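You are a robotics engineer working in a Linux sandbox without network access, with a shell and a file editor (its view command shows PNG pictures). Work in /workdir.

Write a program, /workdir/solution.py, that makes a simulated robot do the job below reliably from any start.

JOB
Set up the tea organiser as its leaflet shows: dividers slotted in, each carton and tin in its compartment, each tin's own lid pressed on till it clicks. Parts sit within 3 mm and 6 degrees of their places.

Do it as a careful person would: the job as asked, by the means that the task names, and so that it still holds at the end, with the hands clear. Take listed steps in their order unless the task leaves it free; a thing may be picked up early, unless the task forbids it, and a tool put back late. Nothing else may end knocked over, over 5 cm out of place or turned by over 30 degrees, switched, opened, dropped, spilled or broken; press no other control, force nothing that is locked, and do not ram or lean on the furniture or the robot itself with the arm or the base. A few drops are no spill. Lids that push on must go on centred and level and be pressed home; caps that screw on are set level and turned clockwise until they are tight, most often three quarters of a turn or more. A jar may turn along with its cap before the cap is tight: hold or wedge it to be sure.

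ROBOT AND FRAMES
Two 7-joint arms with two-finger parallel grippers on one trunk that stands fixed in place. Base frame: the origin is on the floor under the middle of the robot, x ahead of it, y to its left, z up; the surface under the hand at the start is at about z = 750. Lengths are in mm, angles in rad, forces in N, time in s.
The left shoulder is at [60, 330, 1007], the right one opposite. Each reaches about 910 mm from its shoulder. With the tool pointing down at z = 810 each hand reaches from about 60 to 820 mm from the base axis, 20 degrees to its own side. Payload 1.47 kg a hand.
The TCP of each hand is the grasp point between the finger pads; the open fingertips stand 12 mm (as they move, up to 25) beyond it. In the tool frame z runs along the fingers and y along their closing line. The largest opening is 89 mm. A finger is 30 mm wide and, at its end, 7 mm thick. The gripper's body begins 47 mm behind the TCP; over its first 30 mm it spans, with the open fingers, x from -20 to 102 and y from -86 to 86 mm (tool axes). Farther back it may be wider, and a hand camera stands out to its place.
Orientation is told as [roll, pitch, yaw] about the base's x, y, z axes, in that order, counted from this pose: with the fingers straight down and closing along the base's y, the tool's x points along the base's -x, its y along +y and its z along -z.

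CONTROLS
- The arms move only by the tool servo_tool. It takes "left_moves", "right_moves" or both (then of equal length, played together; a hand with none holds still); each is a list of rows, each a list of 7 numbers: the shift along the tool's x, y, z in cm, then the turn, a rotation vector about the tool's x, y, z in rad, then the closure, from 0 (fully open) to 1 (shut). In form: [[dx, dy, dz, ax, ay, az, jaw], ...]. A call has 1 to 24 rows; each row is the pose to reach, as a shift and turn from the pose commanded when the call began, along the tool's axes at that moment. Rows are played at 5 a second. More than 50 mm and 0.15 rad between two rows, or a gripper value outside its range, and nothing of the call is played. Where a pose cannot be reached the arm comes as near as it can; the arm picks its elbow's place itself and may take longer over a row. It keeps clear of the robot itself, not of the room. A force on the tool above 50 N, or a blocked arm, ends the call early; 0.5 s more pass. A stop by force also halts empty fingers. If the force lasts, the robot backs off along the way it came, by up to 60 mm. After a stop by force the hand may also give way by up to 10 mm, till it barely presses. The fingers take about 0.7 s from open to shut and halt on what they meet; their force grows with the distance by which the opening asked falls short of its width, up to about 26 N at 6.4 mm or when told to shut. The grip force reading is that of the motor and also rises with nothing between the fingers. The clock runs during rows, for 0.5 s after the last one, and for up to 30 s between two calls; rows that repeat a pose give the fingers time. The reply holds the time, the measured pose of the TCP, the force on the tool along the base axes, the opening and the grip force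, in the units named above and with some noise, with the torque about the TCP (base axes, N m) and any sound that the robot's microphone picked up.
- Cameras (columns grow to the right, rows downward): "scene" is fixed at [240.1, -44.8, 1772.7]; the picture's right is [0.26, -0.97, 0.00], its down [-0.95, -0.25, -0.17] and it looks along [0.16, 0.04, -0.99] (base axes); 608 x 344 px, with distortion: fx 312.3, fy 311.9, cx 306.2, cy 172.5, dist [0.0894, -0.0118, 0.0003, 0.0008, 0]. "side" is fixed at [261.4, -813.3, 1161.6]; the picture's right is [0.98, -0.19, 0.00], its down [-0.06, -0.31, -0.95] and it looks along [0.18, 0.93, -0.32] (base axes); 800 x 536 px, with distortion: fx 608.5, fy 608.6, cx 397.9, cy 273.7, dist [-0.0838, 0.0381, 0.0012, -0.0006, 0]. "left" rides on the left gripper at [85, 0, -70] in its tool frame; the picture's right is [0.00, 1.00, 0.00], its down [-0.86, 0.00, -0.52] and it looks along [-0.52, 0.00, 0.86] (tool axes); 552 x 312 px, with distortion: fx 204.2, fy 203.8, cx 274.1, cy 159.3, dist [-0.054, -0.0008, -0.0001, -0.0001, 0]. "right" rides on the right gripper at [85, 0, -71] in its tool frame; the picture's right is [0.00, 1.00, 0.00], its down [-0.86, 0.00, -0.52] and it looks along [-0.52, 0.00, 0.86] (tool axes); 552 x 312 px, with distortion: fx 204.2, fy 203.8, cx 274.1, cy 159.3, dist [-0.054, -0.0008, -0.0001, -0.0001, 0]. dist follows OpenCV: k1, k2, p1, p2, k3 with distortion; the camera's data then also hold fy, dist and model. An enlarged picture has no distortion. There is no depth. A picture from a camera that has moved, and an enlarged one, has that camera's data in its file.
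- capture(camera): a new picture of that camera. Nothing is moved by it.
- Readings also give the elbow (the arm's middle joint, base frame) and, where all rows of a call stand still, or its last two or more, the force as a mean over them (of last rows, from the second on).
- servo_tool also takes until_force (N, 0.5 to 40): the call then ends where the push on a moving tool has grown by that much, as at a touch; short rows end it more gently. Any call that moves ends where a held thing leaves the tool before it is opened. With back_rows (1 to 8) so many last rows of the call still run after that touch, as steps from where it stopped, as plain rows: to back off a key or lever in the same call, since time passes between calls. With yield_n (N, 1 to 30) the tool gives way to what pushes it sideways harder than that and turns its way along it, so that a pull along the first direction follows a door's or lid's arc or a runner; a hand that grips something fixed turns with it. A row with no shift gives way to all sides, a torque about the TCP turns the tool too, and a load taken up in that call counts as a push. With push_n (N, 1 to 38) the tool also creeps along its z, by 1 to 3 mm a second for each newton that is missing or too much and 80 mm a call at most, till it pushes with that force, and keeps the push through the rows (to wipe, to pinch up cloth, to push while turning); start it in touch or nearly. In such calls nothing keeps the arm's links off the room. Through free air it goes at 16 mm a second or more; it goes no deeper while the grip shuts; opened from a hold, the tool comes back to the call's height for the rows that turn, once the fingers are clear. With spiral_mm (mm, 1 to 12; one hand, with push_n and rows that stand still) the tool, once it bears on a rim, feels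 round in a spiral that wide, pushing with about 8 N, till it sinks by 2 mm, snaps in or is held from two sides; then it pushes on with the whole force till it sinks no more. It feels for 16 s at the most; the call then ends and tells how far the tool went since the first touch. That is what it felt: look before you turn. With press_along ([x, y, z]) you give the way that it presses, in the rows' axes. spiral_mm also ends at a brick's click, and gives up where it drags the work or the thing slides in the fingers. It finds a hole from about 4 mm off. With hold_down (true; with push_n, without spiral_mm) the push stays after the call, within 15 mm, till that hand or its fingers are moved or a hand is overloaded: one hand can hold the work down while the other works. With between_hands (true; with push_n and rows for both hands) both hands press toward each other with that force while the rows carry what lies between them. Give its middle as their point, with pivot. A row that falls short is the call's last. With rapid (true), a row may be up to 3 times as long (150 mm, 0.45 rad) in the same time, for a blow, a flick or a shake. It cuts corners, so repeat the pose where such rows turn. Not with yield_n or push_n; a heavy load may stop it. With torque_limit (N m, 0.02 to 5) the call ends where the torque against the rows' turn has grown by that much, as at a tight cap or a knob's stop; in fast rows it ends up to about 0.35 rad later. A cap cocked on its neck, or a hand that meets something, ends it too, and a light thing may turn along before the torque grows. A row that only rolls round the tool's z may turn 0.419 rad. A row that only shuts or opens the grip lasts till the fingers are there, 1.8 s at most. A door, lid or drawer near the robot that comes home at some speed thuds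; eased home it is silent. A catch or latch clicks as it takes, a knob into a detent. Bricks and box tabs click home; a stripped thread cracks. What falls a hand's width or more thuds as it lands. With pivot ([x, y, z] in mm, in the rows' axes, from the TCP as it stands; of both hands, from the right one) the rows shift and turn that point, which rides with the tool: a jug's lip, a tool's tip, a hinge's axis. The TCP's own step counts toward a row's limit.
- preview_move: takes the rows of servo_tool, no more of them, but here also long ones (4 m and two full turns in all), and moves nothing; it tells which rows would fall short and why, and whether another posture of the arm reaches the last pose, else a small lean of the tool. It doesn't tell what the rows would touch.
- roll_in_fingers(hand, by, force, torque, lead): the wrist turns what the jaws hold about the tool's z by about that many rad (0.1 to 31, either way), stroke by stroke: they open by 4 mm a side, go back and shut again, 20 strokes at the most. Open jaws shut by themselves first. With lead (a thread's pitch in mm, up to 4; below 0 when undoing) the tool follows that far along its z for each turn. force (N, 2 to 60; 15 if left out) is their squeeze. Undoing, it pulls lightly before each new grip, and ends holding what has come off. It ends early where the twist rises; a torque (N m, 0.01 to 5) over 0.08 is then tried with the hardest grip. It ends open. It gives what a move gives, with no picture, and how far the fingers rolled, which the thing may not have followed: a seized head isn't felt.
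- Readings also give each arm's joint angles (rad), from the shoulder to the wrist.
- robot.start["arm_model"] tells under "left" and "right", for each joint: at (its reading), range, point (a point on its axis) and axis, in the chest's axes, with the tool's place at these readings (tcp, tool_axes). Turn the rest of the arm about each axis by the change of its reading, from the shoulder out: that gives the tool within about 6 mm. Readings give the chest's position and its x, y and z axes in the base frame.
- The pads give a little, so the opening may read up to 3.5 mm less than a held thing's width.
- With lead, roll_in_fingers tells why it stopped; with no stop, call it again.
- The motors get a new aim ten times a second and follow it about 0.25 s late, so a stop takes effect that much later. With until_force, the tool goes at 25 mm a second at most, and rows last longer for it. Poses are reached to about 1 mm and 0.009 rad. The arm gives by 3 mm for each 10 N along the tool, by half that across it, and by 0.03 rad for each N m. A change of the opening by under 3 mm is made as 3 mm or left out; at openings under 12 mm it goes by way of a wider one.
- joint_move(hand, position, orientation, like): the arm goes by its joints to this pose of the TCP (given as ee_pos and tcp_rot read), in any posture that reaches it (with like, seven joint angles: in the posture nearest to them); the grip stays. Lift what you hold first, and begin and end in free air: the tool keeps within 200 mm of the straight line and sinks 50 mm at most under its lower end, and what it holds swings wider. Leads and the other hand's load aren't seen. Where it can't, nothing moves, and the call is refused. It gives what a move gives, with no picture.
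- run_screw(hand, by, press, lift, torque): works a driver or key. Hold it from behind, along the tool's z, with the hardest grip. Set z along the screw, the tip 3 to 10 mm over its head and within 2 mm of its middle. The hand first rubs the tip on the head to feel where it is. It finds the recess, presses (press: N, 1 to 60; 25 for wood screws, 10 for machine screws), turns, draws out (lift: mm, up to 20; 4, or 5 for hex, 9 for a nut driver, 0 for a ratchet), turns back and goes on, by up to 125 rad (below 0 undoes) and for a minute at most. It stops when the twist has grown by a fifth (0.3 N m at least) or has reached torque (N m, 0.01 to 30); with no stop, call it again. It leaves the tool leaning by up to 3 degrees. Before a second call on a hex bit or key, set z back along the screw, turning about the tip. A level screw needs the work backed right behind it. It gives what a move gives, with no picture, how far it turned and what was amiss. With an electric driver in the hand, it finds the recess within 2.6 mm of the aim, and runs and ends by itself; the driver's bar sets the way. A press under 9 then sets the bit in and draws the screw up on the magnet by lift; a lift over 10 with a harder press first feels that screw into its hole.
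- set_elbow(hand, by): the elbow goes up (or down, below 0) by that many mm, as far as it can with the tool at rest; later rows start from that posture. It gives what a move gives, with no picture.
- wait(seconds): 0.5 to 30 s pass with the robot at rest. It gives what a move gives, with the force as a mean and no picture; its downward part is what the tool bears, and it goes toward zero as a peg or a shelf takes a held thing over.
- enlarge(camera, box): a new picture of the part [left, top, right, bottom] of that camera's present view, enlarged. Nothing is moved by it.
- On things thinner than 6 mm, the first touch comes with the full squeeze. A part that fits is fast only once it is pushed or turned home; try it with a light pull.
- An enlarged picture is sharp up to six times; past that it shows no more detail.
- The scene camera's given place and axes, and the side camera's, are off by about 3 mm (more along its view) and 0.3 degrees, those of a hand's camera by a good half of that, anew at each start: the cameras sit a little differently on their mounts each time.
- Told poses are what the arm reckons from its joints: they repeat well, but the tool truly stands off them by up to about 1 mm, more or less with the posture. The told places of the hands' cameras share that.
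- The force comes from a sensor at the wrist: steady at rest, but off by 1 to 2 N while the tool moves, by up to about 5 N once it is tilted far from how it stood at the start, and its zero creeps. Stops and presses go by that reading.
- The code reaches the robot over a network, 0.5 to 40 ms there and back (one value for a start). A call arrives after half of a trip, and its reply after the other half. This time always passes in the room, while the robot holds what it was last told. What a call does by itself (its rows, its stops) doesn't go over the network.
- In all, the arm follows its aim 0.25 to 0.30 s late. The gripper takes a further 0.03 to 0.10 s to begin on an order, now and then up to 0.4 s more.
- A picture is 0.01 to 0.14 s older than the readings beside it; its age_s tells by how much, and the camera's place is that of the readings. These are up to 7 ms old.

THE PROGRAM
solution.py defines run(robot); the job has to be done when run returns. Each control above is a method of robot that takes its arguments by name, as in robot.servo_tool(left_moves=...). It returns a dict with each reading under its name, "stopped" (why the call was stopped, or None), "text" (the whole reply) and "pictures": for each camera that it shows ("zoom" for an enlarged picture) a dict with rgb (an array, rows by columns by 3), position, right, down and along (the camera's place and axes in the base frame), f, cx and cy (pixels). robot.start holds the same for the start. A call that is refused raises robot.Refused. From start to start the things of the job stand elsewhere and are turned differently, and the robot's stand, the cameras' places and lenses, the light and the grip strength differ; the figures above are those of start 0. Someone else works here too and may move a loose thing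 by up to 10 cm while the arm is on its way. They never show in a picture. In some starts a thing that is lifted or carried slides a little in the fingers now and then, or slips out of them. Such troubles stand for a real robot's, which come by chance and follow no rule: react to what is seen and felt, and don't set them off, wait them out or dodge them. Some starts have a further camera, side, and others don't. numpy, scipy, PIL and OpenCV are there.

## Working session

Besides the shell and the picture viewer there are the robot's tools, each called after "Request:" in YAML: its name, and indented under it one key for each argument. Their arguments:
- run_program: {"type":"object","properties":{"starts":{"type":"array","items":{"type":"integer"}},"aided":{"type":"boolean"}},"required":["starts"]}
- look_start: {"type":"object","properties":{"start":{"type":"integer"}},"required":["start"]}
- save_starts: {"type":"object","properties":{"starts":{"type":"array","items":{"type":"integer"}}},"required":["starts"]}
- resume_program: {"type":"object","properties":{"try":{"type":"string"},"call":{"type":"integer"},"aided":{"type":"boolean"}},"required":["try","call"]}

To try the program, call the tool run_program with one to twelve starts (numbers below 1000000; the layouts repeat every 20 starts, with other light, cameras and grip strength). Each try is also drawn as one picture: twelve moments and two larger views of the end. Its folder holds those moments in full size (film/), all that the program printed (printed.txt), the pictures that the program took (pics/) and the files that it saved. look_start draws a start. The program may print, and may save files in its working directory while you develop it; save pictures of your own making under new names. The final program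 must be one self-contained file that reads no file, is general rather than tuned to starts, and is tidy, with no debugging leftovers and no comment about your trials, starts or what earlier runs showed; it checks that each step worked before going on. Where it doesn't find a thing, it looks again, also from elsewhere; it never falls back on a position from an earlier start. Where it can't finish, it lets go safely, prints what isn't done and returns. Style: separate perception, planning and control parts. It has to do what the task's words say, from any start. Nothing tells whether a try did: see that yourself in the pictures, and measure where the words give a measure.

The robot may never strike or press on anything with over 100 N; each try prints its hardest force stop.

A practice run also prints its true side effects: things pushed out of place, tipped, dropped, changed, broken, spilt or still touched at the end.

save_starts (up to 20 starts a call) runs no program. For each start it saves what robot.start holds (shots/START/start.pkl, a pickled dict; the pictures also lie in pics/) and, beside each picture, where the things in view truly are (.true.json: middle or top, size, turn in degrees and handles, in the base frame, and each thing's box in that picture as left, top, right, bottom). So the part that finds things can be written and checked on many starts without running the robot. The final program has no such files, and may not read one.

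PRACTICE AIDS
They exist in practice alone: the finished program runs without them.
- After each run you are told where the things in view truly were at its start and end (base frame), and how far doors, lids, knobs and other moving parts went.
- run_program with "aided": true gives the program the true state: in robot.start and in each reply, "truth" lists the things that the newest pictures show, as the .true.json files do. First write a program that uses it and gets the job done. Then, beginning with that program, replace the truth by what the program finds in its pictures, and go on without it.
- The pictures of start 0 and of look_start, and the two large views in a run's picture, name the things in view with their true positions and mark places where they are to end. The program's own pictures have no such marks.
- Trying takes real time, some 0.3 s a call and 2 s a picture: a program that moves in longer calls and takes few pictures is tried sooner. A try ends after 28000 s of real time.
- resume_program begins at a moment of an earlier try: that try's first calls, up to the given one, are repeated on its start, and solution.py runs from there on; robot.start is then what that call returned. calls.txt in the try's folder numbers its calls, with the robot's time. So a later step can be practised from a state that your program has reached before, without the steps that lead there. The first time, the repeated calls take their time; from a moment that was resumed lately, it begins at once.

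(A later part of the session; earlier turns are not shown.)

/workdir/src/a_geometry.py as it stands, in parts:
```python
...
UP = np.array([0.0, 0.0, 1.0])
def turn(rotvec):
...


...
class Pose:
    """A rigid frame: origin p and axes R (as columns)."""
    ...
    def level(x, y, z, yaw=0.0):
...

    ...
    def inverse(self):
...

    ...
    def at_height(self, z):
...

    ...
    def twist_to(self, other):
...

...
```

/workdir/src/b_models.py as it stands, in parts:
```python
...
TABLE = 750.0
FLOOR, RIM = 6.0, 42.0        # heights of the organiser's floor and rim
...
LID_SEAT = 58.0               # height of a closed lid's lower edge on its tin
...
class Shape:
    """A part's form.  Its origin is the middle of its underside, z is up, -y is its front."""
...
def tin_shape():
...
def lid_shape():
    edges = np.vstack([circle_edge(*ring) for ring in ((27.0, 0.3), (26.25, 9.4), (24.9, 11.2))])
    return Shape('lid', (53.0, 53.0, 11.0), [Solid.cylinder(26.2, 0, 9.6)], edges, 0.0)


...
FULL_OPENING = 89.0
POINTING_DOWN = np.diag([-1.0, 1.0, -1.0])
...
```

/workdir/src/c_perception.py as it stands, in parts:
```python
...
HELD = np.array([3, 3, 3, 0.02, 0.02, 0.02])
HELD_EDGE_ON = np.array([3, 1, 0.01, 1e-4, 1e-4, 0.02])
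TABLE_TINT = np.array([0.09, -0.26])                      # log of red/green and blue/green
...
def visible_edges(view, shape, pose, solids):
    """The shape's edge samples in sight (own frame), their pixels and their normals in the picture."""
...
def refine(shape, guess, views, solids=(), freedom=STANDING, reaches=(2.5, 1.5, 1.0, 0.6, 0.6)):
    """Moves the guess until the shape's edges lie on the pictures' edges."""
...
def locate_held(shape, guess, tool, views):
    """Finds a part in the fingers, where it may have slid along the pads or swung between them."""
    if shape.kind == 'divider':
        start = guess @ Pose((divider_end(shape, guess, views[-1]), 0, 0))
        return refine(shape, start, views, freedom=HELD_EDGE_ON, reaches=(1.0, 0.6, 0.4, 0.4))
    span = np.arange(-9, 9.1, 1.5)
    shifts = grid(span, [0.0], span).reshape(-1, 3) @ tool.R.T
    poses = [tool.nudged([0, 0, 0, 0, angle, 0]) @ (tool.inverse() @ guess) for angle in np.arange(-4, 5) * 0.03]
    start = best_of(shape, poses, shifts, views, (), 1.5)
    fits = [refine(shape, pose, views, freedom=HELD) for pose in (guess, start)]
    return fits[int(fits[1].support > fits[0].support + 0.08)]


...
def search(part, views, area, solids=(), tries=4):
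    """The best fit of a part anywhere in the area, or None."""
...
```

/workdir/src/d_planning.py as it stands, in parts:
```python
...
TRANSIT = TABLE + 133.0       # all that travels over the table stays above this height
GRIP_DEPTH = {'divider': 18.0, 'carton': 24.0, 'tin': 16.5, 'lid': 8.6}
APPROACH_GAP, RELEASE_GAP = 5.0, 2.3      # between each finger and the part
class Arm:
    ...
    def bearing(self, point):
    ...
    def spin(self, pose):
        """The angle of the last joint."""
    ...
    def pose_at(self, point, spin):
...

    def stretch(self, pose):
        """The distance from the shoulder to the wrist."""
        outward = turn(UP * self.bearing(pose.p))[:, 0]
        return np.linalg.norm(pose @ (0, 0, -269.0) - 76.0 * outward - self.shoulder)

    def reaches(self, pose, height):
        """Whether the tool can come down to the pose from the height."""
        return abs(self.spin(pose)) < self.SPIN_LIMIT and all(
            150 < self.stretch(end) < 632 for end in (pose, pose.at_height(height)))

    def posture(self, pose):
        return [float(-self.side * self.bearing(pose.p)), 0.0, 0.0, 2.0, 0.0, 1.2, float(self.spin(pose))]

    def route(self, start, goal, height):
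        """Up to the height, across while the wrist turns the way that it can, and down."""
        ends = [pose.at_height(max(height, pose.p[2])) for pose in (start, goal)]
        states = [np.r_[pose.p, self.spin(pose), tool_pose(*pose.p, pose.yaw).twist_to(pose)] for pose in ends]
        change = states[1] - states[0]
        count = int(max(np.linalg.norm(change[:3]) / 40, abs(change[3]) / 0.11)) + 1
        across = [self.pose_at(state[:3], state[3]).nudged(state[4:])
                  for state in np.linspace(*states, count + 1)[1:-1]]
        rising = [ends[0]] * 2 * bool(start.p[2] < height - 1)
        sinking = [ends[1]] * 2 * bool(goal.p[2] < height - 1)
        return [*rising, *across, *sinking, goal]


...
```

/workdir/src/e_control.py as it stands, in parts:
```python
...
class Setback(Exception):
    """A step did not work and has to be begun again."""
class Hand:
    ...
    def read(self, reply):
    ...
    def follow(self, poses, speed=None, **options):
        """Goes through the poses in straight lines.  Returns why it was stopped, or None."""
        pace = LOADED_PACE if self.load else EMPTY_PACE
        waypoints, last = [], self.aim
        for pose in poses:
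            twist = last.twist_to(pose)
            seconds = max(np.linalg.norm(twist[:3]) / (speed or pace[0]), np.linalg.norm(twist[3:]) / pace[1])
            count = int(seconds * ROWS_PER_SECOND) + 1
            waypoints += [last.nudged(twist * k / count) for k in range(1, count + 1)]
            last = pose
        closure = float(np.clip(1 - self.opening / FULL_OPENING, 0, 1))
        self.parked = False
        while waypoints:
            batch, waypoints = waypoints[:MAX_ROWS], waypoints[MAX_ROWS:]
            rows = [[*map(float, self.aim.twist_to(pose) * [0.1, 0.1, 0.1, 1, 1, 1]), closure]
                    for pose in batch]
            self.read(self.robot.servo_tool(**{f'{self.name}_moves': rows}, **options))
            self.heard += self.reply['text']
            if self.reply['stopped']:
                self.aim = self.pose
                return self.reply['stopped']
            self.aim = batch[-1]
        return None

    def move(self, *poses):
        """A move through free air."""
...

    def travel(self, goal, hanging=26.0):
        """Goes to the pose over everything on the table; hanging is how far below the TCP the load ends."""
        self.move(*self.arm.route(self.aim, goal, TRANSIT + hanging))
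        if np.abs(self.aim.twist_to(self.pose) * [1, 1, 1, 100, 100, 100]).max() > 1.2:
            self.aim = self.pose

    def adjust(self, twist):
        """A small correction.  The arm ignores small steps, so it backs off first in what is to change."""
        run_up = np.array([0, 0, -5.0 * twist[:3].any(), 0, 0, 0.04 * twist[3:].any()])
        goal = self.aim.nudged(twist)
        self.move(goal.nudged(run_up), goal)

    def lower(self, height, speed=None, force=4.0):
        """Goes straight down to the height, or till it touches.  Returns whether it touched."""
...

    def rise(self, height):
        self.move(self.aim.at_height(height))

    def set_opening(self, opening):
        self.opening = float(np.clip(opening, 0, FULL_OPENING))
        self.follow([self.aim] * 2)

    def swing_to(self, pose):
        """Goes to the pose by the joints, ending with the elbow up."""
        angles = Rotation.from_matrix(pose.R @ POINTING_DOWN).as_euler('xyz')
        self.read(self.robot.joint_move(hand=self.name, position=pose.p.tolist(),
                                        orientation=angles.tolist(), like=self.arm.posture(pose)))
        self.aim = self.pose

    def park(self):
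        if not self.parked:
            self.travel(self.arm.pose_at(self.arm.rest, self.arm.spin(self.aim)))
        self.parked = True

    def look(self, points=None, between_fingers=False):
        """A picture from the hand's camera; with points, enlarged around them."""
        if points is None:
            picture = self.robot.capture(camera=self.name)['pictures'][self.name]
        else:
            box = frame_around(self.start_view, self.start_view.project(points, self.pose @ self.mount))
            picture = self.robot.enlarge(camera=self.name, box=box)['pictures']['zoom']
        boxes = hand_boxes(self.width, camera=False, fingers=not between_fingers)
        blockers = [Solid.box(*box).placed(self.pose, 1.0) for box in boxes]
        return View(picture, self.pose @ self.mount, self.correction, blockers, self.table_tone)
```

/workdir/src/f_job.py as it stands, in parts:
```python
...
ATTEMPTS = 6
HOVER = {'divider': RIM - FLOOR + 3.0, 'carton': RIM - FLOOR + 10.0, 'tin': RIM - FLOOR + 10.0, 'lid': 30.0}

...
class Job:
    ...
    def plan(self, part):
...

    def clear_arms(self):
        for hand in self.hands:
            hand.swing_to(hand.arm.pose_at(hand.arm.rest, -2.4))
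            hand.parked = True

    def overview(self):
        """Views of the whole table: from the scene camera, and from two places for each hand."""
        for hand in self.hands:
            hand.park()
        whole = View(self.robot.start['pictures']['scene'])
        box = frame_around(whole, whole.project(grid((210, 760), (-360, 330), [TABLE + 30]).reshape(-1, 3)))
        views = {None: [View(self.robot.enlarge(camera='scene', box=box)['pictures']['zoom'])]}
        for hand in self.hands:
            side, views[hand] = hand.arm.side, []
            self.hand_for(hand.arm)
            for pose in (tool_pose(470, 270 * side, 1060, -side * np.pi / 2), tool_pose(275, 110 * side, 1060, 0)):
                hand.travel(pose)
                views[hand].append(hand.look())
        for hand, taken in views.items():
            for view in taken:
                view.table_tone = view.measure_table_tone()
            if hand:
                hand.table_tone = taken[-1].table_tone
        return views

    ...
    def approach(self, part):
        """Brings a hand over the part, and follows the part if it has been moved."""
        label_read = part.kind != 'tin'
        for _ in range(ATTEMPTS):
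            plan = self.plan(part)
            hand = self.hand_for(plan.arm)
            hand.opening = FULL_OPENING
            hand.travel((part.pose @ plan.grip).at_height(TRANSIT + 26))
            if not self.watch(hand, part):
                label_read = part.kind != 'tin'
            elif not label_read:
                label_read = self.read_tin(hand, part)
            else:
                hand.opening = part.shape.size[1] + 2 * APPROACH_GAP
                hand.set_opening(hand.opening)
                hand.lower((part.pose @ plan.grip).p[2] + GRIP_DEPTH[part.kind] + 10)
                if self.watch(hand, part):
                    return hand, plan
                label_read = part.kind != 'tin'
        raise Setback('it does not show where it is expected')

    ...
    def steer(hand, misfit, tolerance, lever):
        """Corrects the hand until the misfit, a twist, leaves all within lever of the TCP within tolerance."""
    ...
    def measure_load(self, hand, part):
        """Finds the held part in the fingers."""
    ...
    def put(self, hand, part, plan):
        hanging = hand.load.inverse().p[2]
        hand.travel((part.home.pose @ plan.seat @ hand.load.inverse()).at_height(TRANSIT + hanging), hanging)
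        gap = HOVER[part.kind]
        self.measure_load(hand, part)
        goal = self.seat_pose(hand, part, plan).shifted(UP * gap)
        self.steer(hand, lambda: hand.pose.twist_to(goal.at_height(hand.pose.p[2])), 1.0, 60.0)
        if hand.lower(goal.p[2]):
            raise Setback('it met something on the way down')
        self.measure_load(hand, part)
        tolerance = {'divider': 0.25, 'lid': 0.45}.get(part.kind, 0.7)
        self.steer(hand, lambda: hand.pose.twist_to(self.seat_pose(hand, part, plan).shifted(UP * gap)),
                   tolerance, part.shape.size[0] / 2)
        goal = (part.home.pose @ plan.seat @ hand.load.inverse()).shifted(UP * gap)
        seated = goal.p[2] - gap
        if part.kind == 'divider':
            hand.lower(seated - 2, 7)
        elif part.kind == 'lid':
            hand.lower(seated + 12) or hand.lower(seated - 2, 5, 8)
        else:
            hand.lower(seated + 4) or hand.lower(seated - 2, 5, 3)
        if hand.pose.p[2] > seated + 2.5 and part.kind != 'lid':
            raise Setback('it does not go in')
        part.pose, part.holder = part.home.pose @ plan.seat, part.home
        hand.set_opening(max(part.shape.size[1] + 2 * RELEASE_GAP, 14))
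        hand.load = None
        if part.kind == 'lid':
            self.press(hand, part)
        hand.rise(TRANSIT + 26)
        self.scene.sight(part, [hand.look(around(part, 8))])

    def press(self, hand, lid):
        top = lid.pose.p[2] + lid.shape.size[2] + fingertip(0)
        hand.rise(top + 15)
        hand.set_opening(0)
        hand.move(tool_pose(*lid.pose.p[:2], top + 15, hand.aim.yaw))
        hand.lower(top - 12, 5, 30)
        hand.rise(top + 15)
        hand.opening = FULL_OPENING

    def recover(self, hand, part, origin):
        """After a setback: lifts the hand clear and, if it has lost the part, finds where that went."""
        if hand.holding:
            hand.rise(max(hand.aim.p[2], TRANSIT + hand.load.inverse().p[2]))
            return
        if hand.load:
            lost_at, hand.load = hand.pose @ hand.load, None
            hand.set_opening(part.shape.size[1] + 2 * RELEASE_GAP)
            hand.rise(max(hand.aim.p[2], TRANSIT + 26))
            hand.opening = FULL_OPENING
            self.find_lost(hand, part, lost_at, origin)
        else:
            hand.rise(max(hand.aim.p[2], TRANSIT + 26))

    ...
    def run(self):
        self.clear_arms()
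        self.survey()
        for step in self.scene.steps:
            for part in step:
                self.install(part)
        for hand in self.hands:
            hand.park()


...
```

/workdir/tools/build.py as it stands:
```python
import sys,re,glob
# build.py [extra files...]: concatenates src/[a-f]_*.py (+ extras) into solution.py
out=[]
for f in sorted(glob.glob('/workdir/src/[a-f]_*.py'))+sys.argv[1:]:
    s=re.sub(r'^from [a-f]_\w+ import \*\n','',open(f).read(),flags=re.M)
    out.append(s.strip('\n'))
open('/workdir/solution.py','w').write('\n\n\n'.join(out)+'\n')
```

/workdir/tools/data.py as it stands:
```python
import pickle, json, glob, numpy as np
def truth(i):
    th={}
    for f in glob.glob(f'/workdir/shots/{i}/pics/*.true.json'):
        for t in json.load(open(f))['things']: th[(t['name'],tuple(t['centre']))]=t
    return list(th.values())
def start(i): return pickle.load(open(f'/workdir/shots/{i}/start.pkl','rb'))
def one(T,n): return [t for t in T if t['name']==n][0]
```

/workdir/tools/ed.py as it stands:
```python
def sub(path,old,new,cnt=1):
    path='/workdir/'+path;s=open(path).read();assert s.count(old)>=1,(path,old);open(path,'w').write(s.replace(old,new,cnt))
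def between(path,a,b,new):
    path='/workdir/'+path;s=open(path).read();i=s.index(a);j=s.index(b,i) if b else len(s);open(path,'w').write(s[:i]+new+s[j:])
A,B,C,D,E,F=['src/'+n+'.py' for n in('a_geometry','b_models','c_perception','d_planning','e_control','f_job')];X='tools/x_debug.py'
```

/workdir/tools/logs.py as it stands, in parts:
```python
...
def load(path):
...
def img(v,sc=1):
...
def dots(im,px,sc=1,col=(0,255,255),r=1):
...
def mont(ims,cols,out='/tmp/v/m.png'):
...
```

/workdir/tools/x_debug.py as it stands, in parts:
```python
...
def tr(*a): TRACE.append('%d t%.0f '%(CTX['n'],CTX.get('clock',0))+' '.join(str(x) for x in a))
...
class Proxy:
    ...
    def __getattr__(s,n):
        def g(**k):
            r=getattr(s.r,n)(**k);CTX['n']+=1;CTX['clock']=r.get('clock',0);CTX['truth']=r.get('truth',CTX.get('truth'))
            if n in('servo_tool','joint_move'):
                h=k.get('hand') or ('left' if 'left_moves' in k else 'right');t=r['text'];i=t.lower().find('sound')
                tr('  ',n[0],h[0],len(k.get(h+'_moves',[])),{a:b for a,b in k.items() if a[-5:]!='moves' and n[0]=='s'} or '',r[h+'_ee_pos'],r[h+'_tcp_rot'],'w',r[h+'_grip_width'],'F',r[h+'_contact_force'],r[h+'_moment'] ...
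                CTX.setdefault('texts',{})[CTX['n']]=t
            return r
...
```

```bash
cd /workdir && cat > tools/joints.py <<'E'
import pickle,sys,re
T=pickle.load(open(sys.argv[1]+'/texts.pkl','rb'));h=sys.argv[2];last=None
import numpy as np
for k,t in T.items():
    g=lambda n:np.array(eval(re.search(h+'_'+n+r': (\[.*\])',t).group(1)))
    q=g('joint angles')
    if last is None or abs(q-last).max()>0.3 or 'out of reach' in t: print(k,g('ee_pos').round().astype(int),q.round(2),int(g('elbow')[2]),'OUT' if 'out of reach' in t else '');last=q
E
python3 tools/joints.py runs/016_start1 left | head -40; echo; python3 tools/joints.py runs/016_start1 right
```

```text
1 [479 236 994] [ 1.59 -0.49 -1.18  2.1  -0.48  1.28 -2.53] 1275 
2 [ 340  470 1060] [-0.39 -0.57 -0.05  2.29 -0.03  1.42 -2.37] 1282 
11 [ 423  344 1061] [-0.76 -0.48  0.57  2.15  0.25  1.41 -0.04] 1286 
12 [ 471  271 1060] [-1.08 -0.47  0.99  1.98  0.39  1.44  1.38] 1282 
14 [ 344  166 1060] [-0.12 -0.6   0.47  2.24  0.27  1.45 -1.19] 1275 
15 [ 276  110 1061] [ 0.38 -0.62  0.3   2.3   0.18  1.44 -2.53] 1274 
17 [500  -8 925] [ 0.34  0.34  0.35  1.75 -0.13  1.07 -2.42] 1266 
19 [539 -48 926] [ 0.56  0.52  0.13  1.46 -0.07  1.17 -0.88] 1235 
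21 [579  -9 926] [ 0.67  0.55 -0.12  1.41  0.08  1.19  0.52] 1229 
23 [540  32 925] [ 0.87  0.37 -0.37  1.71  0.15  1.09  2.01] 1262 
25 [ 340  471 1061] [ 0.37 -0.73 -0.58  2.27 -0.37  1.51  2.51] 1255 
35 [421   9 909] [ 0.98  0.11 -0.26  2.08  0.04  0.95  2.18] 1292 
42 [541   6 927] [ 0.86  0.42 -0.32  1.63  0.15  1.12  2.05] 1255 
63 [ 339  468 1061] [ 0.36 -0.72 -0.56  2.28 -0.37  1.51  2.55] 1256 
133 [394 315 965] [ 1.32 -0.97 -0.97  2.42 -0.75  1.45  0.26] 1198 
134 [426 224 909] [ 1.84 -1.15 -1.23  2.35 -1.04  1.5  -1.11] 1141 
142 [502  72 951] [ 2.49 -1.05 -1.43  1.82 -1.04  1.56 -1.54] 1158 
143 [562 -50 950] [ 3.06 -1.11 -1.65  1.22 -1.11  1.66 -1.95] 1134 OUT
146 [562 -50 950] [ 3.06 -1.11 -1.65  1.23 -1.11  1.66 -1.95] 1134 OUT
147 [562 -50 950] [ 3.06 -1.11 -1.65  1.23 -1.11  1.66 -1.95] 1134 OUT
148 [562 -50 950] [ 3.06 -1.11 -1.65  1.23 -1.11  1.66 -1.95] 1134 OUT
149 [562 -50 950] [ 3.06 -1.11 -1.65  1.23 -1.11  1.66 -1.95] 1134 OUT
150 [562 -50 950] [ 3.06 -1.11 -1.65  1.23 -1.11  1.66 -1.95] 1134 OUT
151 [562 -50 950] [ 3.06 -1.11 -1.65  1.23 -1.11  1.66 -1.95] 1134 OUT
152 [562 -50 950] [ 3.06 -1.11 -1.65  1.23 -1.11  1.66 -1.95] 1134 OUT
153 [562 -50 950] [ 3.06 -1.11 -1.65  1.23 -1.11  1.66 -1.95] 1134 OUT
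154 [562 -50 950] [ 3.06 -1.11 -1.65  1.23 -1.11  1.66 -1.95] 1134 OUT
155 [562 -50 950] [ 3.06 -1.11 -1.65  1.23 -1.11  1.66 -1.95] 1134 OUT
157 [431 119 966] [ 2.27 -1.09 -1.29  1.97 -0.83  1.64 -1.36] 1154 
160 [572 -73 966] [ 0.85  0.67 -0.29  1.13  0.18  1.35 -2.57] 1206 
166 [570 -73 833] [ 0.86  0.76 -0.26  1.36  0.2   1.03 -2.59] 1185 
171 [529 126 908] [ 1.25  0.31 -0.92  1.96  0.3   1.   -0.07] 1275 
172 [520 169 908] [ 1.36  0.25 -1.08  2.06  0.27  0.98  0.49] 1283 
180 [575  58 969] [ 1.14  0.52 -0.86  1.52  0.41  1.29  0.21] 1243 
192 [712 186 910] [ 0.75  0.81 -0.81  1.3   0.58  1.15  0.06] 1184 
200 [630  75 993] [ 0.9   0.53 -0.69  1.4   0.41  1.24 -0.71] 1240 
201 [573  -5 993] [ 0.92  0.48 -0.51  1.41  0.35  1.27 -1.22] 1247 
213 [ 340  470 1059] [ 0.45 -0.77 -0.63  2.27 -0.42  1.53 -0.56] 1248 

1 [ 340 -471 1059] [-0.39 -0.57 -0.06  2.29 -0.03  1.42 -2.37] 1282 
4 [ 422 -343 1060] [-0.76 -0.49  0.57  2.15  0.26  1.42 -0.05] 1286 
5 [ 470 -269 1060] [-1.09 -0.48  1.    1.98  0.4   1.45  1.37] 1280 
7 [ 343 -166 1059] [-0.13 -0.61  0.48  2.26  0.27  1.44 -1.2 ] 1274 
8 [ 274 -110 1059] [ 0.38 -0.63  0.31  2.31  0.18  1.44 -2.53] 1273 
10 [ 340 -471 1060] [-0.21 -0.58 -0.19  2.29 -0.1   1.42 -2.24] 1279 
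26 [501  -5 925] [ 0.41  0.3   0.26  1.79 -0.09  1.06 -2.42] 1271 
28 [542  34 925] [ 0.6   0.49  0.06  1.51 -0.03  1.14 -0.88] 1241 
30 [581  -7 925] [ 0.7   0.53 -0.19  1.45  0.1   1.17  0.51] 1233 
32 [540 -46 926] [ 0.91  0.36 -0.43  1.74  0.16  1.08  2.01] 1264 
34 [ 339 -470 1060] [ 0.41 -0.74 -0.61  2.27 -0.39  1.52  2.54] 1252 
64 [ 360 -262  990] [ 1.13 -0.81 -0.7   2.47 -0.5   1.37  1.3 ] 1239 
65 [380 -37 915] [ 2.27 -0.49 -1.41  2.23 -0.56  1.06 -0.18] 1269 
69 [381 -20 826] [ 2.64 -0.54 -1.83  2.27 -0.72  0.86 -0.2 ] 1250 
74 [385 -20 917] [ 2.38 -0.49 -1.49  2.17 -0.56  1.08 -0.3 ] 1268 
79 [ 388    1 1000] [ 2.02 -0.09 -1.2   1.98 -0.09  1.2   1.35] 1301 
81 [384 -20 909] [ 2.4  -0.45 -1.52  2.19 -0.53  1.04 -0.32] 1270 
84 [383 -20 824] [ 2.66 -0.52 -1.86  2.27 -0.69  0.84 -0.23] 1254 
88 [457   5 926] [ 2.82 -0.45 -1.97  1.89 -0.46  1.11  0.35] 1261 
89 [519  28 926] [ 3.   -0.68 -2.06  1.59 -0.62  1.25  1.05] 1219 
106 [349 -17 909] [ 2.44 -0.84 -1.38  2.23 -0.88  1.27  0.01] 1209 
112 [349 -17 797] [ 2.59 -0.89 -1.7   2.31 -1.11  1.05  0.11] 1185 
114 [447 -29 926] [ 2.52 -0.67 -1.62  1.98 -0.73  1.23  0.59] 1235 
115 [517 -38 926] [ 2.7  -0.67 -1.87  1.76 -0.68  1.25  1.04] 1228 
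132 [ 339 -469 1061] [ 0.87 -1.03 -0.78  2.23 -0.66  1.74  1.32] 1189 
143 [ 339 -469 1061] [ 0.87 -1.03 -0.78  2.23 -0.66  1.74  1.32] 1189 OUT
146 [ 339 -469 1061] [ 0.87 -1.03 -0.78  2.23 -0.66  1.74  1.32] 1189 OUT
147 [ 339 -469 1061] [ 0.87 -1.03 -0.78  2.23 -0.66  1.74  1.32] 1189 OUT
148 [ 339 -469 1061] [ 0.87 -1.03 -0.78  2.23 -0.66  1.74  1.32] 1189 OUT
149 [ 339 -469 1061] [ 0.87 -1.03 -0.78  2.23 -0.66  1.74  1.32] 1189 OUT
150 [ 339 -469 1061] [ 0.87 -1.03 -0.78  2.23 -0.66  1.74  1.32] 1189 OUT
151 [ 339 -469 1061] [ 0.87 -1.03 -0.78  2.23 -0.66  1.74  1.32] 1189 OUT
152 [ 339 -469 1061] [ 0.87 -1.03 -0.78  2.23 -0.66  1.74  1.32] 1189 OUT
153 [ 339 -469 1061] [ 0.87 -1.03 -0.78  2.23 -0.66  1.74  1.32] 1189 OUT
154 [ 339 -469 1061] [ 0.87 -1.03 -0.78  2.23 -0.66  1.74  1.32] 1189 OUT
155 [ 339 -469 1061] [ 0.87 -1.03 -0.78  2.23 -0.66  1.74  1.32] 1189 OUT
214 [ 374 -176  909] [ 1.84 -1.04 -1.16  2.47 -0.94  1.39  0.17] 1172 
217 [ 374 -175  909] [ 1.95 -1.26 -1.17  2.45 -1.06  1.57 -0.89] 1116 
219 [ 375 -175  909] [ 1.75 -0.87 -1.13  2.48 -0.82  1.25  0.91] 1212 
226 [ 418 -119  955] [ 2.11 -0.91 -1.24  2.18 -0.85  1.42  0.18] 1200 
227 [495 -22 955] [ 2.65 -1.06 -1.45  1.73 -1.06  1.59 -1.11] 1155 
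240 [ 463 -178  908] [ 2.02 -0.96 -1.37  2.21 -0.97  1.36  0.17] 1183 
243 [ 463 -176  909] [ 2.12 -1.27 -1.29  2.17 -1.17  1.62 -1.69] 1107 
245 [ 462 -176  909] [ 2.   -0.85 -1.39  2.22 -0.89  1.28  0.7 ] 1206 
249 [ 462 -176  848] [ 2.06 -0.8  -1.58  2.28 -0.94  1.1   1.02] 1211 
255 [495 -11 954] [ 2.73 -0.63 -1.81  1.74 -0.64  1.29  1.51] 1235 
256 [509  60 955] [ 3.06 -0.75 -1.97  1.47 -0.7   1.38  1.79] 1208 
267 [ 553 -141  909] [ 2.37 -1.04 -1.55  1.83 -1.06  1.46 -0.55] 1156 
268 [ 566 -199  909] [ 2.25 -1.14 -1.48  1.84 -1.13  1.54 -1.27] 1134 
271 [ 565 -196  909] [ 2.26 -0.86 -1.66  1.86 -0.9   1.32  0.63] 1193 
292 [ 667 -161  909] [ 2.72 -0.93 -1.99  1.32 -0.84  1.4   1.08] 1163 
300 [544 -39 908] [ 2.72 -0.84 -1.82  1.68 -0.85  1.32  1.16] 1192 
```

```bash
cd /workdir && cat > /tmp/t3.py <<'E'
import sys;sys.path.insert(0,'/workdir/tools')
from logs import *
V,T=load('runs/016_start1/log.pkl')
S=[v for v in V if v.call in (302,303,305,306)]
ims=[]
for v in S:
    im=img(v)
    if v.tag=='seat_pose':
        pts,px,n=visible_edges(v,tin_shape(),Pose.level(509.7,-5.3,756),());dots(im,px);print(len(px),refine(tin_shape(),Pose.level(509.7,-5.3,756),[v]).support)
    else:
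        pts,px,n=visible_edges(v,lid_shape(),v.tool@Pose(*v.load),());dots(im,px)
    ims.append(im)
mont(ims,2)
E
python3 /tmp/t3.py
```

```text
188 0.6648936170212766
150 0.24503311258278146
```

View /tmp/v/m.png

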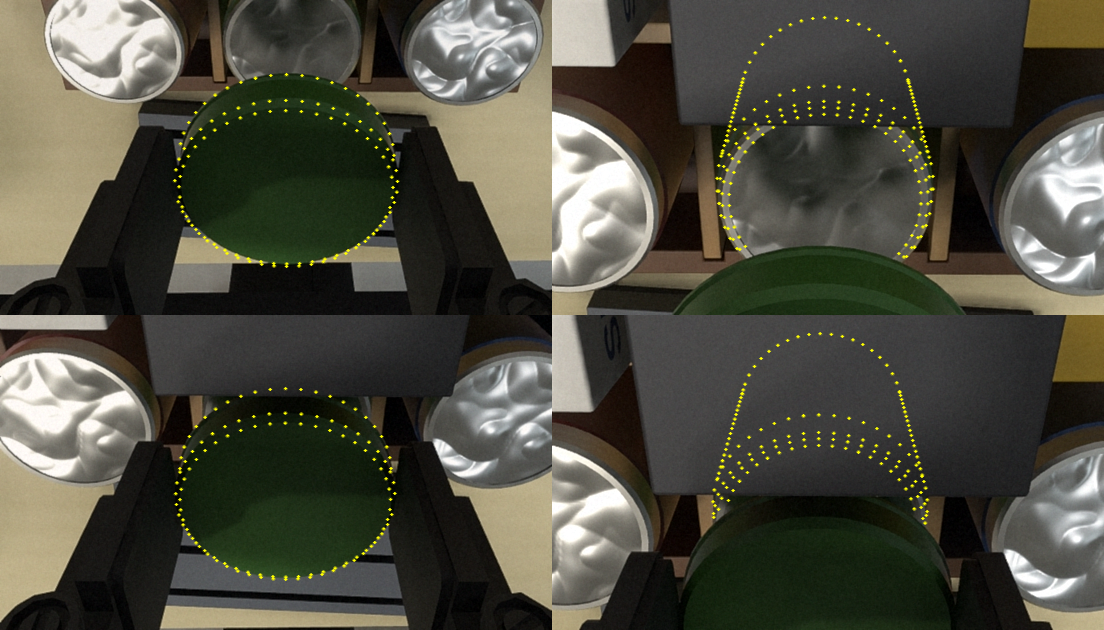

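```bash
cd /workdir/tools && python3 - <<'EOF'
from ed import *
between(D,'    def stretch(','    def reaches(','''    def wrist(self, pose):
        """The wrist's place, counted from the shoulder."""
        return pose @ (0, 0, -247.0) - 76.0 * turn(UP * self.bearing(pose.p))[:, 0] - self.shoulder

    def stretch(self, pose):
        return np.linalg.norm(self.wrist(pose))

''')
between(D,'    def posture(','    def route(','''    def posture(self, pose):
        """Joint angles for about that pose.  The elbow stands a little outward: with the upper arm
        upright the shoulder is singular, and passing there would wind its first joint to the end."""
        upper, fore, outward = 298.0, 351.0, 0.4
        stretch = min(self.stretch(pose), upper + fore - 1)
        forward = (np.arccos(self.wrist(pose)[2] / stretch) - 0.17
                   - np.arccos((upper ** 2 + stretch ** 2 - fore ** 2) / (2 * upper * stretch)))
        heading, swing = -self.side * self.bearing(pose.p), np.arctan2(outward, forward)
        shoulder = heading - swing, np.hypot(outward, forward), swing
        if shoulder[0] < -2.6:
            shoulder = heading, forward, 0.0
        return [float(angle) for angle in (*shoulder, 1.9, -0.3, 1.2, self.spin(pose))]

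''')
sub(D,'150 < self.stretch(end) < 632','140 < self.stretch(end) < 628')
sub(D,'GRIP_DEPTH =','HIGH = TRANSIT + 66.0         # the height of an empty hand\'s TCP when it travels by the joints\nGRIP_DEPTH =')
between(E,'    def travel(','    def adjust(','''    def arrived(self):
        return np.abs(self.aim.twist_to(self.pose) * [1, 1, 1, 100, 100, 100]).max() < 2.0

    def travel(self, goal):
        """Takes the empty hand to the pose, over everything on the table."""
        self.rise(HIGH)
        if not self.swing_to(goal.at_height(max(HIGH, goal.p[2]))):
            self.move(*self.arm.route(self.aim, goal, TRANSIT + 26))
        elif goal.p[2] < HIGH:
            self.move(goal)

    def carry(self, goal, height):
        """Takes the load to the pose in straight lines, with the TCP at the height on the way."""
        self.move(*self.arm.route(self.aim, goal, height))
        if not self.arrived():
            self.rise(height + 50)
            self.swing_to(goal.at_height(height + 50))
            self.move(goal)

''')
between(E,'    def rise(','    def set_opening(','''    def rise(self, height):
        if self.aim.p[2] < height - 1:
            self.move(self.aim.at_height(height))

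''')
between(E,'    def swing_to(','    def look(','''    def swing_to(self, pose):
        """Goes to the pose by the joints.  Returns whether there was a way."""
        angles = Rotation.from_matrix(pose.R @ POINTING_DOWN).as_euler('xyz')
        try:
            self.read(self.robot.joint_move(hand=self.name, position=pose.p.tolist(),
                                            orientation=angles.tolist(), like=self.arm.posture(pose)))
        except self.robot.Refused:
            return False
        self.aim, self.parked = pose, False
        if not self.arrived():
            self.aim = self.pose
        return True

    def park(self):
        if not self.parked:
            self.travel(self.arm.pose_at(self.arm.rest, self.arm.spin(self.aim)))
        self.parked = True

''')
sub(E,'''            self.aim = batch[-1]
''','''            self.aim = batch[-1]
        if 'out of reach' in self.reply['text']:
            self.aim = self.pose
''')
sub(E,'''        if not self.arrived():
            self.rise(height + 50)''','''        if not self.near(goal):
            self.rise(height + 50)''')
sub(E,'''    def arrived(self):
        return np.abs(self.aim.twist_to(self.pose) *''','''    def near(self, pose):
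        return np.abs(pose.twist_to(self.pose) *''')
sub(E,'if not self.arrived():','if not self.near(pose):')
between(F,'    def clear_arms(','    def overview(','')
sub(F,'        self.clear_arms()\n','')
sub(F,'''            hand.opening = FULL_OPENING
            hand.travel((part.pose @ plan.grip).at_height(TRANSIT + 26))
''','''            hand.travel((part.pose @ plan.grip).at_height(HIGH))
''')
sub(F,'''        hand.travel((part.home.pose @ plan.seat @ hand.load.inverse()).at_height(TRANSIT + hanging), hanging)
        gap = HOVER[part.kind]
''','''        hand.carry((part.home.pose @ plan.seat @ hand.load.inverse()).at_height(TRANSIT + hanging), TRANSIT + hanging)
        gap = HOVER[part.kind]
''')
sub(F,"'lid': 30.0}","'lid': TRANSIT - TABLE - FLOOR - LID_SEAT}")
sub(F,'''        self.steer(hand, lambda: hand.pose.twist_to(goal.at_height(hand.pose.p[2])), 1.0, 60.0)
        if hand.lower(goal.p[2]):
            raise Setback('it met something on the way down')
        self.measure_load(hand, part)
''','''        if part.kind != 'lid':
            self.steer(hand, lambda: hand.pose.twist_to(goal.at_height(hand.pose.p[2])), 1.0, 60.0)
            if hand.lower(goal.p[2]):
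                raise Setback('it met something on the way down')
            self.measure_load(hand, part)
''')
sub(F,'hand.lower(seated + 12) or','hand.lower(seated + 12, 10) or')
sub(F,'''        hand.rise(TRANSIT + 26)
        self.scene.sight''','''        hand.rise(HIGH)
        self.scene.sight''')
sub(F,'''        hand.rise(top + 15)
        hand.opening = FULL_OPENING''','')
sub(F,'''            hand.opening = FULL_OPENING
            self.find_lost''','''            self.find_lost''')
sub(B,"Shape('lid', (53.0, 53.0, 11.0)","Shape('lid', (55.0, 55.0, 11.0)")
sub(C,'''    fits = [refine(shape, pose, views, freedom=HELD) for pose in (guess, start)]
    return fits[int(fits[1].support > fits[0].support + 0.08)]''','''    kept, slid = refine(shape, guess, views, freedom=HELD_FAST), refine(shape, start, views, freedom=HELD)
    return slid if slid.support > kept.support + 0.08 else kept''')
sub(C,'HELD_EDGE_ON =','HELD_FAST = np.array([3, 3, 1, 1e-4, 1e-4, 0.02])\nHELD_EDGE_ON =')
sub(X,"r=getattr(s.r,n)(**k);","""
            try: r=getattr(s.r,n)(**k)
            except s.Refused as e: tr('SETBACK refused',n,k.get('position'),str(e)[:200]);raise
            """.lstrip())
sub(X,"'el',int(r[h+'_elbow'][2]),","'q',np.round(r[h+'_joint angles'],1)[[0,1,2,6]],'OUT' if 'out of reach' in t else '',")
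EOF
cd .. && python3 tools/t_plan.py 2>&1 | tail -21 | cut -c1-200;  python3 tools/build.py tools/x_debug.py
```

```text
0 R6/20 R6/20 R6/20 L20/8 L20/20 L20/20 R12/14 R20/1 R20/3 R10/3 L13/1 R17/2 2.1
1 L6/20 R6/20 R6/20 L13/8 L20/20 L20/20(0.12) R20/6 R20/1 R20/3 R20/3 R16/3(0.12) L12/2(0.12) 2.7
2 R6/20 L6/20 L6/20 L20/8 L12/20 L20/20 R20/7 R20/1 R20/3 R20/3 R14/3(0.12) L8/2 2.0
3 R6/20 L6/20 R6/20 L20/8 L20/20 L20/20 R20/6 R20/1 R20/3 R15/3 R20/1 L12/2 1.6
4 R6/20 R6/20 R6/20 L20/8 L20/20 L20/20 R20/6 R20/1 R20/3 R20/3 L15/1 L14/2 1.6
5 R6/20 R6/20 R6/20 L20/8 L20/20 L20/20 R20/6 R20/1 R20/3 R20/3 R14/1 L15/2 1.7
6 R6/20 L6/20 R6/20 L20/8 L20/20 R20/20 R20/6 R20/1 R20/3 R20/3 L13/1 L12/2 1.9
7 L6/20 L6/20 L6/20 L20/8 L15/16 L20/20 R20/6 R20/1 R20/3 R15/3(0.12) L12/1 R9/2(0.12) 2.6
8 L6/20 L6/20 L6/20 R20/8 L20/20 L20/20 R20/6 R12/0 R20/3 R20/3 L15/1 L16/2 1.9
9 R6/20 R6/20 R6/20 L19/8 L20/20 L20/20 R20/6 R20/1 R20/3 R20/3 L13/1 R20/2 1.8
10 L6/20 L6/20 L6/20 L20/8 L20/20 L20/20 R20/6 R20/1 R20/3 R15/3 L12/1 L5/2 1.9
11 L6/20 L6/20 L6/20 L20/8 L20/20 L20/20 R20/6 R20/1 R20/3 R20/3 L13/4(0.22) L15/2 2.5
12 R6/20 R6/20 R6/20 L20/8 L20/20 L20/20 R20/12 R20/1 R20/1 R20/3 R17/1 L18/2 1.9
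13 L6/20 L6/20 L6/20 L20/8 L20/20 L20/20 R20/6 R20/1 R20/3 R20/3 R18/1 R14/2 1.9
14 L6/20 L6/20 L6/20 L20/8 L20/20 L20/20 R20/6 R20/1 R20/3 L7/3 R15/1 L16/2 1.7
15 L6/20 L6/20 L6/20 L20/8 L20/20 L20/20 R20/6 R20/1 R20/3 R18/3 R14/1 L10/2 1.7
16 R6/20 R6/20 R6/20 L9/8 L20/20 L20/20 R20/6 R20/1 R20/3 R7/3 R20/1 L17/2 1.7
17 R6/20 R6/20 R6/20 L20/8 L20/20 L20/20 R20/6 R20/1 R20/3 R20/3 R11/1 R5/2 2.1
18 R6/20 R6/20 R6/20 L20/8 L20/20 L20/20 R20/6 R20/1 R20/3 R20/3 R12/1 L15/2 1.7
19 R6/20 R6/20 R6/20 R16/8 L20/20 R20/20 R20/6 R20/1 R20/3 R20/3 R7/3(0.12) R11/2 2.4
```

Request:
run_program:
  starts: [1]
  aided: true

```text
start 1: the program ran to its end; ended at 591 s after 366 calls; force stops 0; side effects: none; picture: runs/017_start1/film.png
truly, at the start (base frame, mm): tea organiser middle [541.0, -5.0, 771.0], turned -91.0 degrees; long divider middle [421.0, -1.0, 772.0], turned -95.0 degrees; short divider middle [351.0, 5.0, 772.0], turned -95.0 degrees; short divider middle [386.0, 2.0, 772.0], turned -95.0 degrees; red tea tin middle [464.0, -177.0, 783.0], turned -50.0 degrees; green tea tin middle [375.0, -176.0, 783.0], turned 131.0 degrees; blue tea tin middle [567.0, -198.0, 783.0], turned -113.0 degrees; sugar carton middle [521.0, 168.0, 794.0], turned 111.0 degrees; stirrer carton middle [714.0, 187.0, 806.0], turned 94.0 degrees; sweetener carton middle [427.0, 225.0, 784.0], turned -127.0 degrees; red tin lid middle [694.0, -50.0, 755.0], turned -104.0 degrees; green tin lid middle [666.0, -161.0, 755.0], turned -109.0 degrees; blue tin lid middle [685.0, 46.0, 755.0], turned -8.0 degrees; large paper cup middle [393.0, 340.0, 796.0], turned -43.0 degrees; medium paper cup middle [553.0, 315.0, 789.0], turned -70.0 degrees; medium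 paper cup middle [513.0, 410.0, 789.0], turned -43.0 degrees
truly, at the end (base frame, mm): tea organiser middle [542.0, -6.0, 771.0], turned -91.0 degrees; long divider middle [542.0, -6.0, 774.0], turned -91.0 degrees; short divider middle [542.0, -38.0, 774.0], turned 179.0 degrees; short divider middle [543.0, 27.0, 774.0], turned 179.0 degrees; red tea tin middle [511.0, 60.0, 789.0], turned -91.0 degrees; green tea tin middle [509.0, -4.0, 789.0], turned -88.0 degrees; blue tea tin middle [509.0, -72.0, 789.0], turned -90.0 degrees; sugar carton middle [575.0, 60.0, 800.0], turned 87.0 degrees; stirrer carton middle [575.0, -8.0, 812.0], turned 88.0 degrees; sweetener carton middle [571.0, -71.0, 790.0], turned 180.0 degrees; red tin lid middle [511.0, 60.0, 821.0], turned -112.0 degrees; green tin lid middle [509.0, -4.0, 821.0], turned -87.0 degrees; blue tin lid middle [509.0, -72.0, 821.0], turned -9.0 degrees; small paper cup middle [388.0, 460.0, 780.0], turned -43.0 degrees; large paper cup middle [393.0, 340.0, 796.0], turned -43.0 degrees; large paper cup middle [393.0, 595.0, 783.0], turned 47.0 degrees

calls 366 setbacks 0 real 323
```

```bash
cd /workdir && awk '/take right green lid/,/install green lid/' runs/017_start1/trace.txt | cut -c1-240 | grep -v seat_pose;  python3 -c "
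import pickle
T=pickle.load(open('runs/017_start1/texts.pkl','rb'))
for k,t in T.items():
    l=[l for l in t.split('\n') if not l.startswith(('left_','right_','chest','clock','left joints','right joints'))]
    if l: print(k,[x[:170] for x in l])
" | tail -14; grep -c misfit runs/017_start1/trace.txt; grep " j " runs/017_start1/trace.txt | cut -c1-40,100-200 | head -50 | awk '{print $1,$4,$5,$6,$7,$(NF-3),$(NF-2),$(NF-1),$NF}' | paste - - 
```

```text
294 t459 take right green lidNone -> None
295 t464    s r 24  [542.5, -40.4, 906.7] [0.002, 0.0, 3.046] w 54.7 F [0.5, -0.1, 0.1] [0.02, 0.08, 0.01] q [0.3 0.4 0.3 0.7]   
296 t466    s r 5  [507.3, -5.3, 907.0] [0.0, 0.0, 3.138] w 54.7 F [0.4, -0.3, 0.4] [0.05, 0.05, 0.01] q [0.3 0.3 0.3 0.7]   
297 t0 locate_held -> fit(508.1 -5.2 882.7|21.83 t0.21) s0.94 n117
297 t0 measure_load right green lidNone -> None
298 t0 sight green tin(509.2 -4.4 756.0|-90.93 t0.00) -> fit(509.2 -4.4 757.1|-90.93 t0.03) s0.96 n115
299 t0 sight green tin(509.2 -4.4 756.0|-91.06 t0.00) -> fit(509.2 -4.4 757.1|-91.06 t0.01) s0.98 n116
299 t0    misfit [ 1.2  -0.88 -0.3  -1.99 -3.    6.78]
300 t467    s r 3  [508.8, -4.6, 907.7] [0.0, 0.0, 3.136] w 54.7 F [0.1, -0.4, 0.3] [0.07, 0.0, 0.01] q [0.3 0.4 0.3 0.7]   
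301 t0 sight green tin(509.1 -4.4 756.0|-91.18 t0.00) -> fit(509.1 -4.4 757.0|-91.18 t0.03) s0.96 n109
301 t0    misfit [-0.43 -0.11  0.4  -1.99 -3.    6.88]
302 t473    s r 24 {'until_force': 4.0} [508.5, -4.4, 859.9] [0.002, 0.0, 3.136] w 54.7 F [0.6, -0.2, 0.4] [0.04, 0.09, 0.01] q [0.3 0.4 0.3 0.7]   
303 t474    s r 5 {'until_force': 4.0} [508.4, -4.3, 850.4] [0.002, 0.0, 3.136] w 54.7 F [0.5, -0.2, 0.4] [0.04, 0.07, 0.01] q [0.4 0.4 0.3 0.7]   
304 t478    s r 15 {'until_force': 8} [509.1, -3.9, 839.7] [-0.002, 0.002, 3.138] w 54.7 F [-0.1, 0.5, 4.7] [-0.01, 0.1, 0.01] q [0.4 0.4 0.3 0.7]   
305 t479    s r 2  [509.0, -3.9, 839.8] [0.002, 0.0, 3.136] w 59.7 F [0.5, -0.1, 0.2] [0.02, 0.06, 0.01] q [0.4 0.4 0.3 0.7]   
306 t480    s r 2  [509.0, -4.0, 865.3] [0.0, 0.0, 3.136] w 59.7 F [0.5, -0.1, 0.4] [0.01, 0.06, 0.01] q [0.4 0.4 0.3 0.7]   
307 t482    s r 2  [508.2, -4.3, 865.4] [0.002, 0.0, 3.136] w 0.0 F [0.6, 0.2, 0.1] [-0.03, 0.08, 0.01] q [0.3 0.4 0.3 0.7]   
308 t482    s r 2  [509.0, -3.7, 865.1] [0.002, 0.0, 3.136] w 0.0 F [0.4, -0.1, 0.2] [0.02, 0.05, 0.01] q [0.4 0.4 0.3 0.7]   
309 t488    s r 24 {'until_force': 30} [509.9, -3.4, 849.8] [-0.002, 0.004, 3.136] w 0.0 F [-2.7, -2.7, 13.8] [-0.07, 0.18, 0.02] q [0.4 0.4 0.3 0.7]   
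310 t489    s r 4 {'until_force': 30} [510.6, -2.8, 849.7] [-0.003, 0.007, 3.136] w 0.0 F [-3.6, -4.1, 19.3] [-0.09, 0.23, 0.03] q [0.4 0.4 0.3 0.7]   
310 t489 press right green lid(509.1 -4.4 814.0|21.32 t0.00) -> None
311 t490    s r 4  [509.0, -4.6, 949.4] [0.0, 0.0, 3.137] w 0.0 F [0.7, -0.2, 0.3] [0.03, 0.11, 0.01] q [0.3 0.3 0.3 0.7]   
312 t0 sight green lid(508.8 -3.9 814.0|21.00 t0.00) -> fit(508.8 -3.9 816.2|21.00 t0.06) s0.95 n114
312 t0 put right green lid(508.8 -3.9 814.0|21.00 t0.00) -> None
312 t0 install green lid(508.8 -3.9 814.0|21.00 t0.00) -> None
108 ["stopped in row 6 (right hand): the force on the tool changed by as much as was asked; the commanded pose now lies on the row's line, as far along as the tool got"]
139 ["stopped in row 6 (right hand): the force on the tool changed by as much as was asked; the commanded pose now lies on the row's line, as far along as the tool got"]
184 ["stopped in row 7 (left hand): the force on the tool changed by as much as was asked; the commanded pose now lies on the row's line, as far along as the tool got"]
234 ["stopped in row 7 (right hand): the force on the tool changed by as much as was asked; the commanded pose now lies on the row's line, as far along as the tool got"]
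259 ["stopped in row 7 (right hand): the force on the tool changed by as much as was asked; the commanded pose now lies on the row's line, as far along as the tool got"]
283 ["stopped in row 6 (right hand): the force on the tool changed by as much as was asked; the commanded pose now lies on the row's line, as far along as the tool got"]
311 ['heard: snap']
362 ['heard: snap']
70
1 r 0 [339.8, -470.5, [-0.1 -0.6 -0.3 -2.6]	2 l 0 [339.9, 469.7, [-0.1 -0.6 -0.3 -2.6]
4 r 0 [469.8, -270.0, 0.4 2.2 2. ]	6 r 0 [275.1, -110.0, 0.7 2.7 -2. ]
8 r 0 [339.7, -470.0, [-0.1 -0.6 -0.3 -2.2]	9 l 0 [469.8, 269.8, 0.4 2.3 2. ]
11 l 0 [275.3, 110.1, 0.7 2.7 -2. ]	13 l 0 [503.3, -8.1, [-0.1 0.4 0.9 -2.3]
17 l 0 [542.8, -48.3, 0.3 0.6 0.6 -0.7]	21 l 0 [584.1, -8.3, [0.5 0.6 0.1 0.6]
25 l 0 [543.6, 31.9, [-0.1 0.5 0.8 2.3]	29 l 0 [341.0, 469.9, [-0.4 -0.6 -0. 2.1]
30 r 0 [501.6, -5.7, [-0.2 0.4 0.9 -2.2]	34 r 0 [541.8, 34.9, 0.3 0.5 0.5 -0.7]
38 r 0 [581.2, -6.0, [0.4 0.5 0.2 0.6]	42 r 0 [540.9, -45.6, [-0.1 0.4 0.8 2.3]
46 r 0 [340.4, -469.5, [-0.4 -0.6 -0. 2.1]	47 l 0 [421.2, 9.7, [-0.5 0.2 1.3 2.4]
82 l 0 [339.5, 470.4, [-0.4 -0.6 -0. 2.2]	83 r 0 [383.2, -20.8, [-1. 0.3 1.8 -0.5]
112 r 0 [348.4, -17.3, [-1.1 0.3 2. -0.4]	143 r 0 [339.6, -470.0, [-0.5 -0.6 0. 0.6]
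144 l 0 [426.6, 224.7, [-1.9 0.5 2.2 -1.6]	166 l 0 [520.6, 168.0, [-0.9 0.3 1.3 -2.2]
188 l 0 [713.9, 189.4, 0.1 0.7 0.1 -1.3]	211 l 0 [340.3, 470.3, [-0.2 -0.6 -0.2 -0.9]
212 r 0 [373.3, -176.1, [-1.6 0.7 2.2 -0.1]	215 r 0 [374.4, -175.2, [-1.8 0.5 2.4 -1.9]
217 r 0 [374.3, -174.8, [-1.9 0.5 2.4 0.6]	238 r 0 [463.0, -177.2, [-1.5 0.4 1.9 -0.1]
241 r 0 [464.1, -177.1, [-1.5 0.3 2. 1.8]	243 r 0 [463.8, -176.9, [-1.5 0.3 1.9 -2.4]
263 r 0 [565.4, -198.6, [-0.6 0.3 1. -1.8]	266 r 0 [566.1, -197.0, [-0.7 0.3 1. 0.3]
287 r 0 [666.6, -161.8, [0.1 0.6 0.2 0.7]	313 r 0 [690.9, -48.7, 0.5 0.8 -0.1 1.1]
340 r 0 [339.5, -469.7, [-0.6 -0.6 0.1 1.4]	341 l 0 [682.4, 43.5, 0.5 0.7 -0.1 0.6]
366 l 0 [340.2, 470.2, [-0.6 -0.6 0.1 0.8]	
```

View /workdir/runs/017_start1/film.png

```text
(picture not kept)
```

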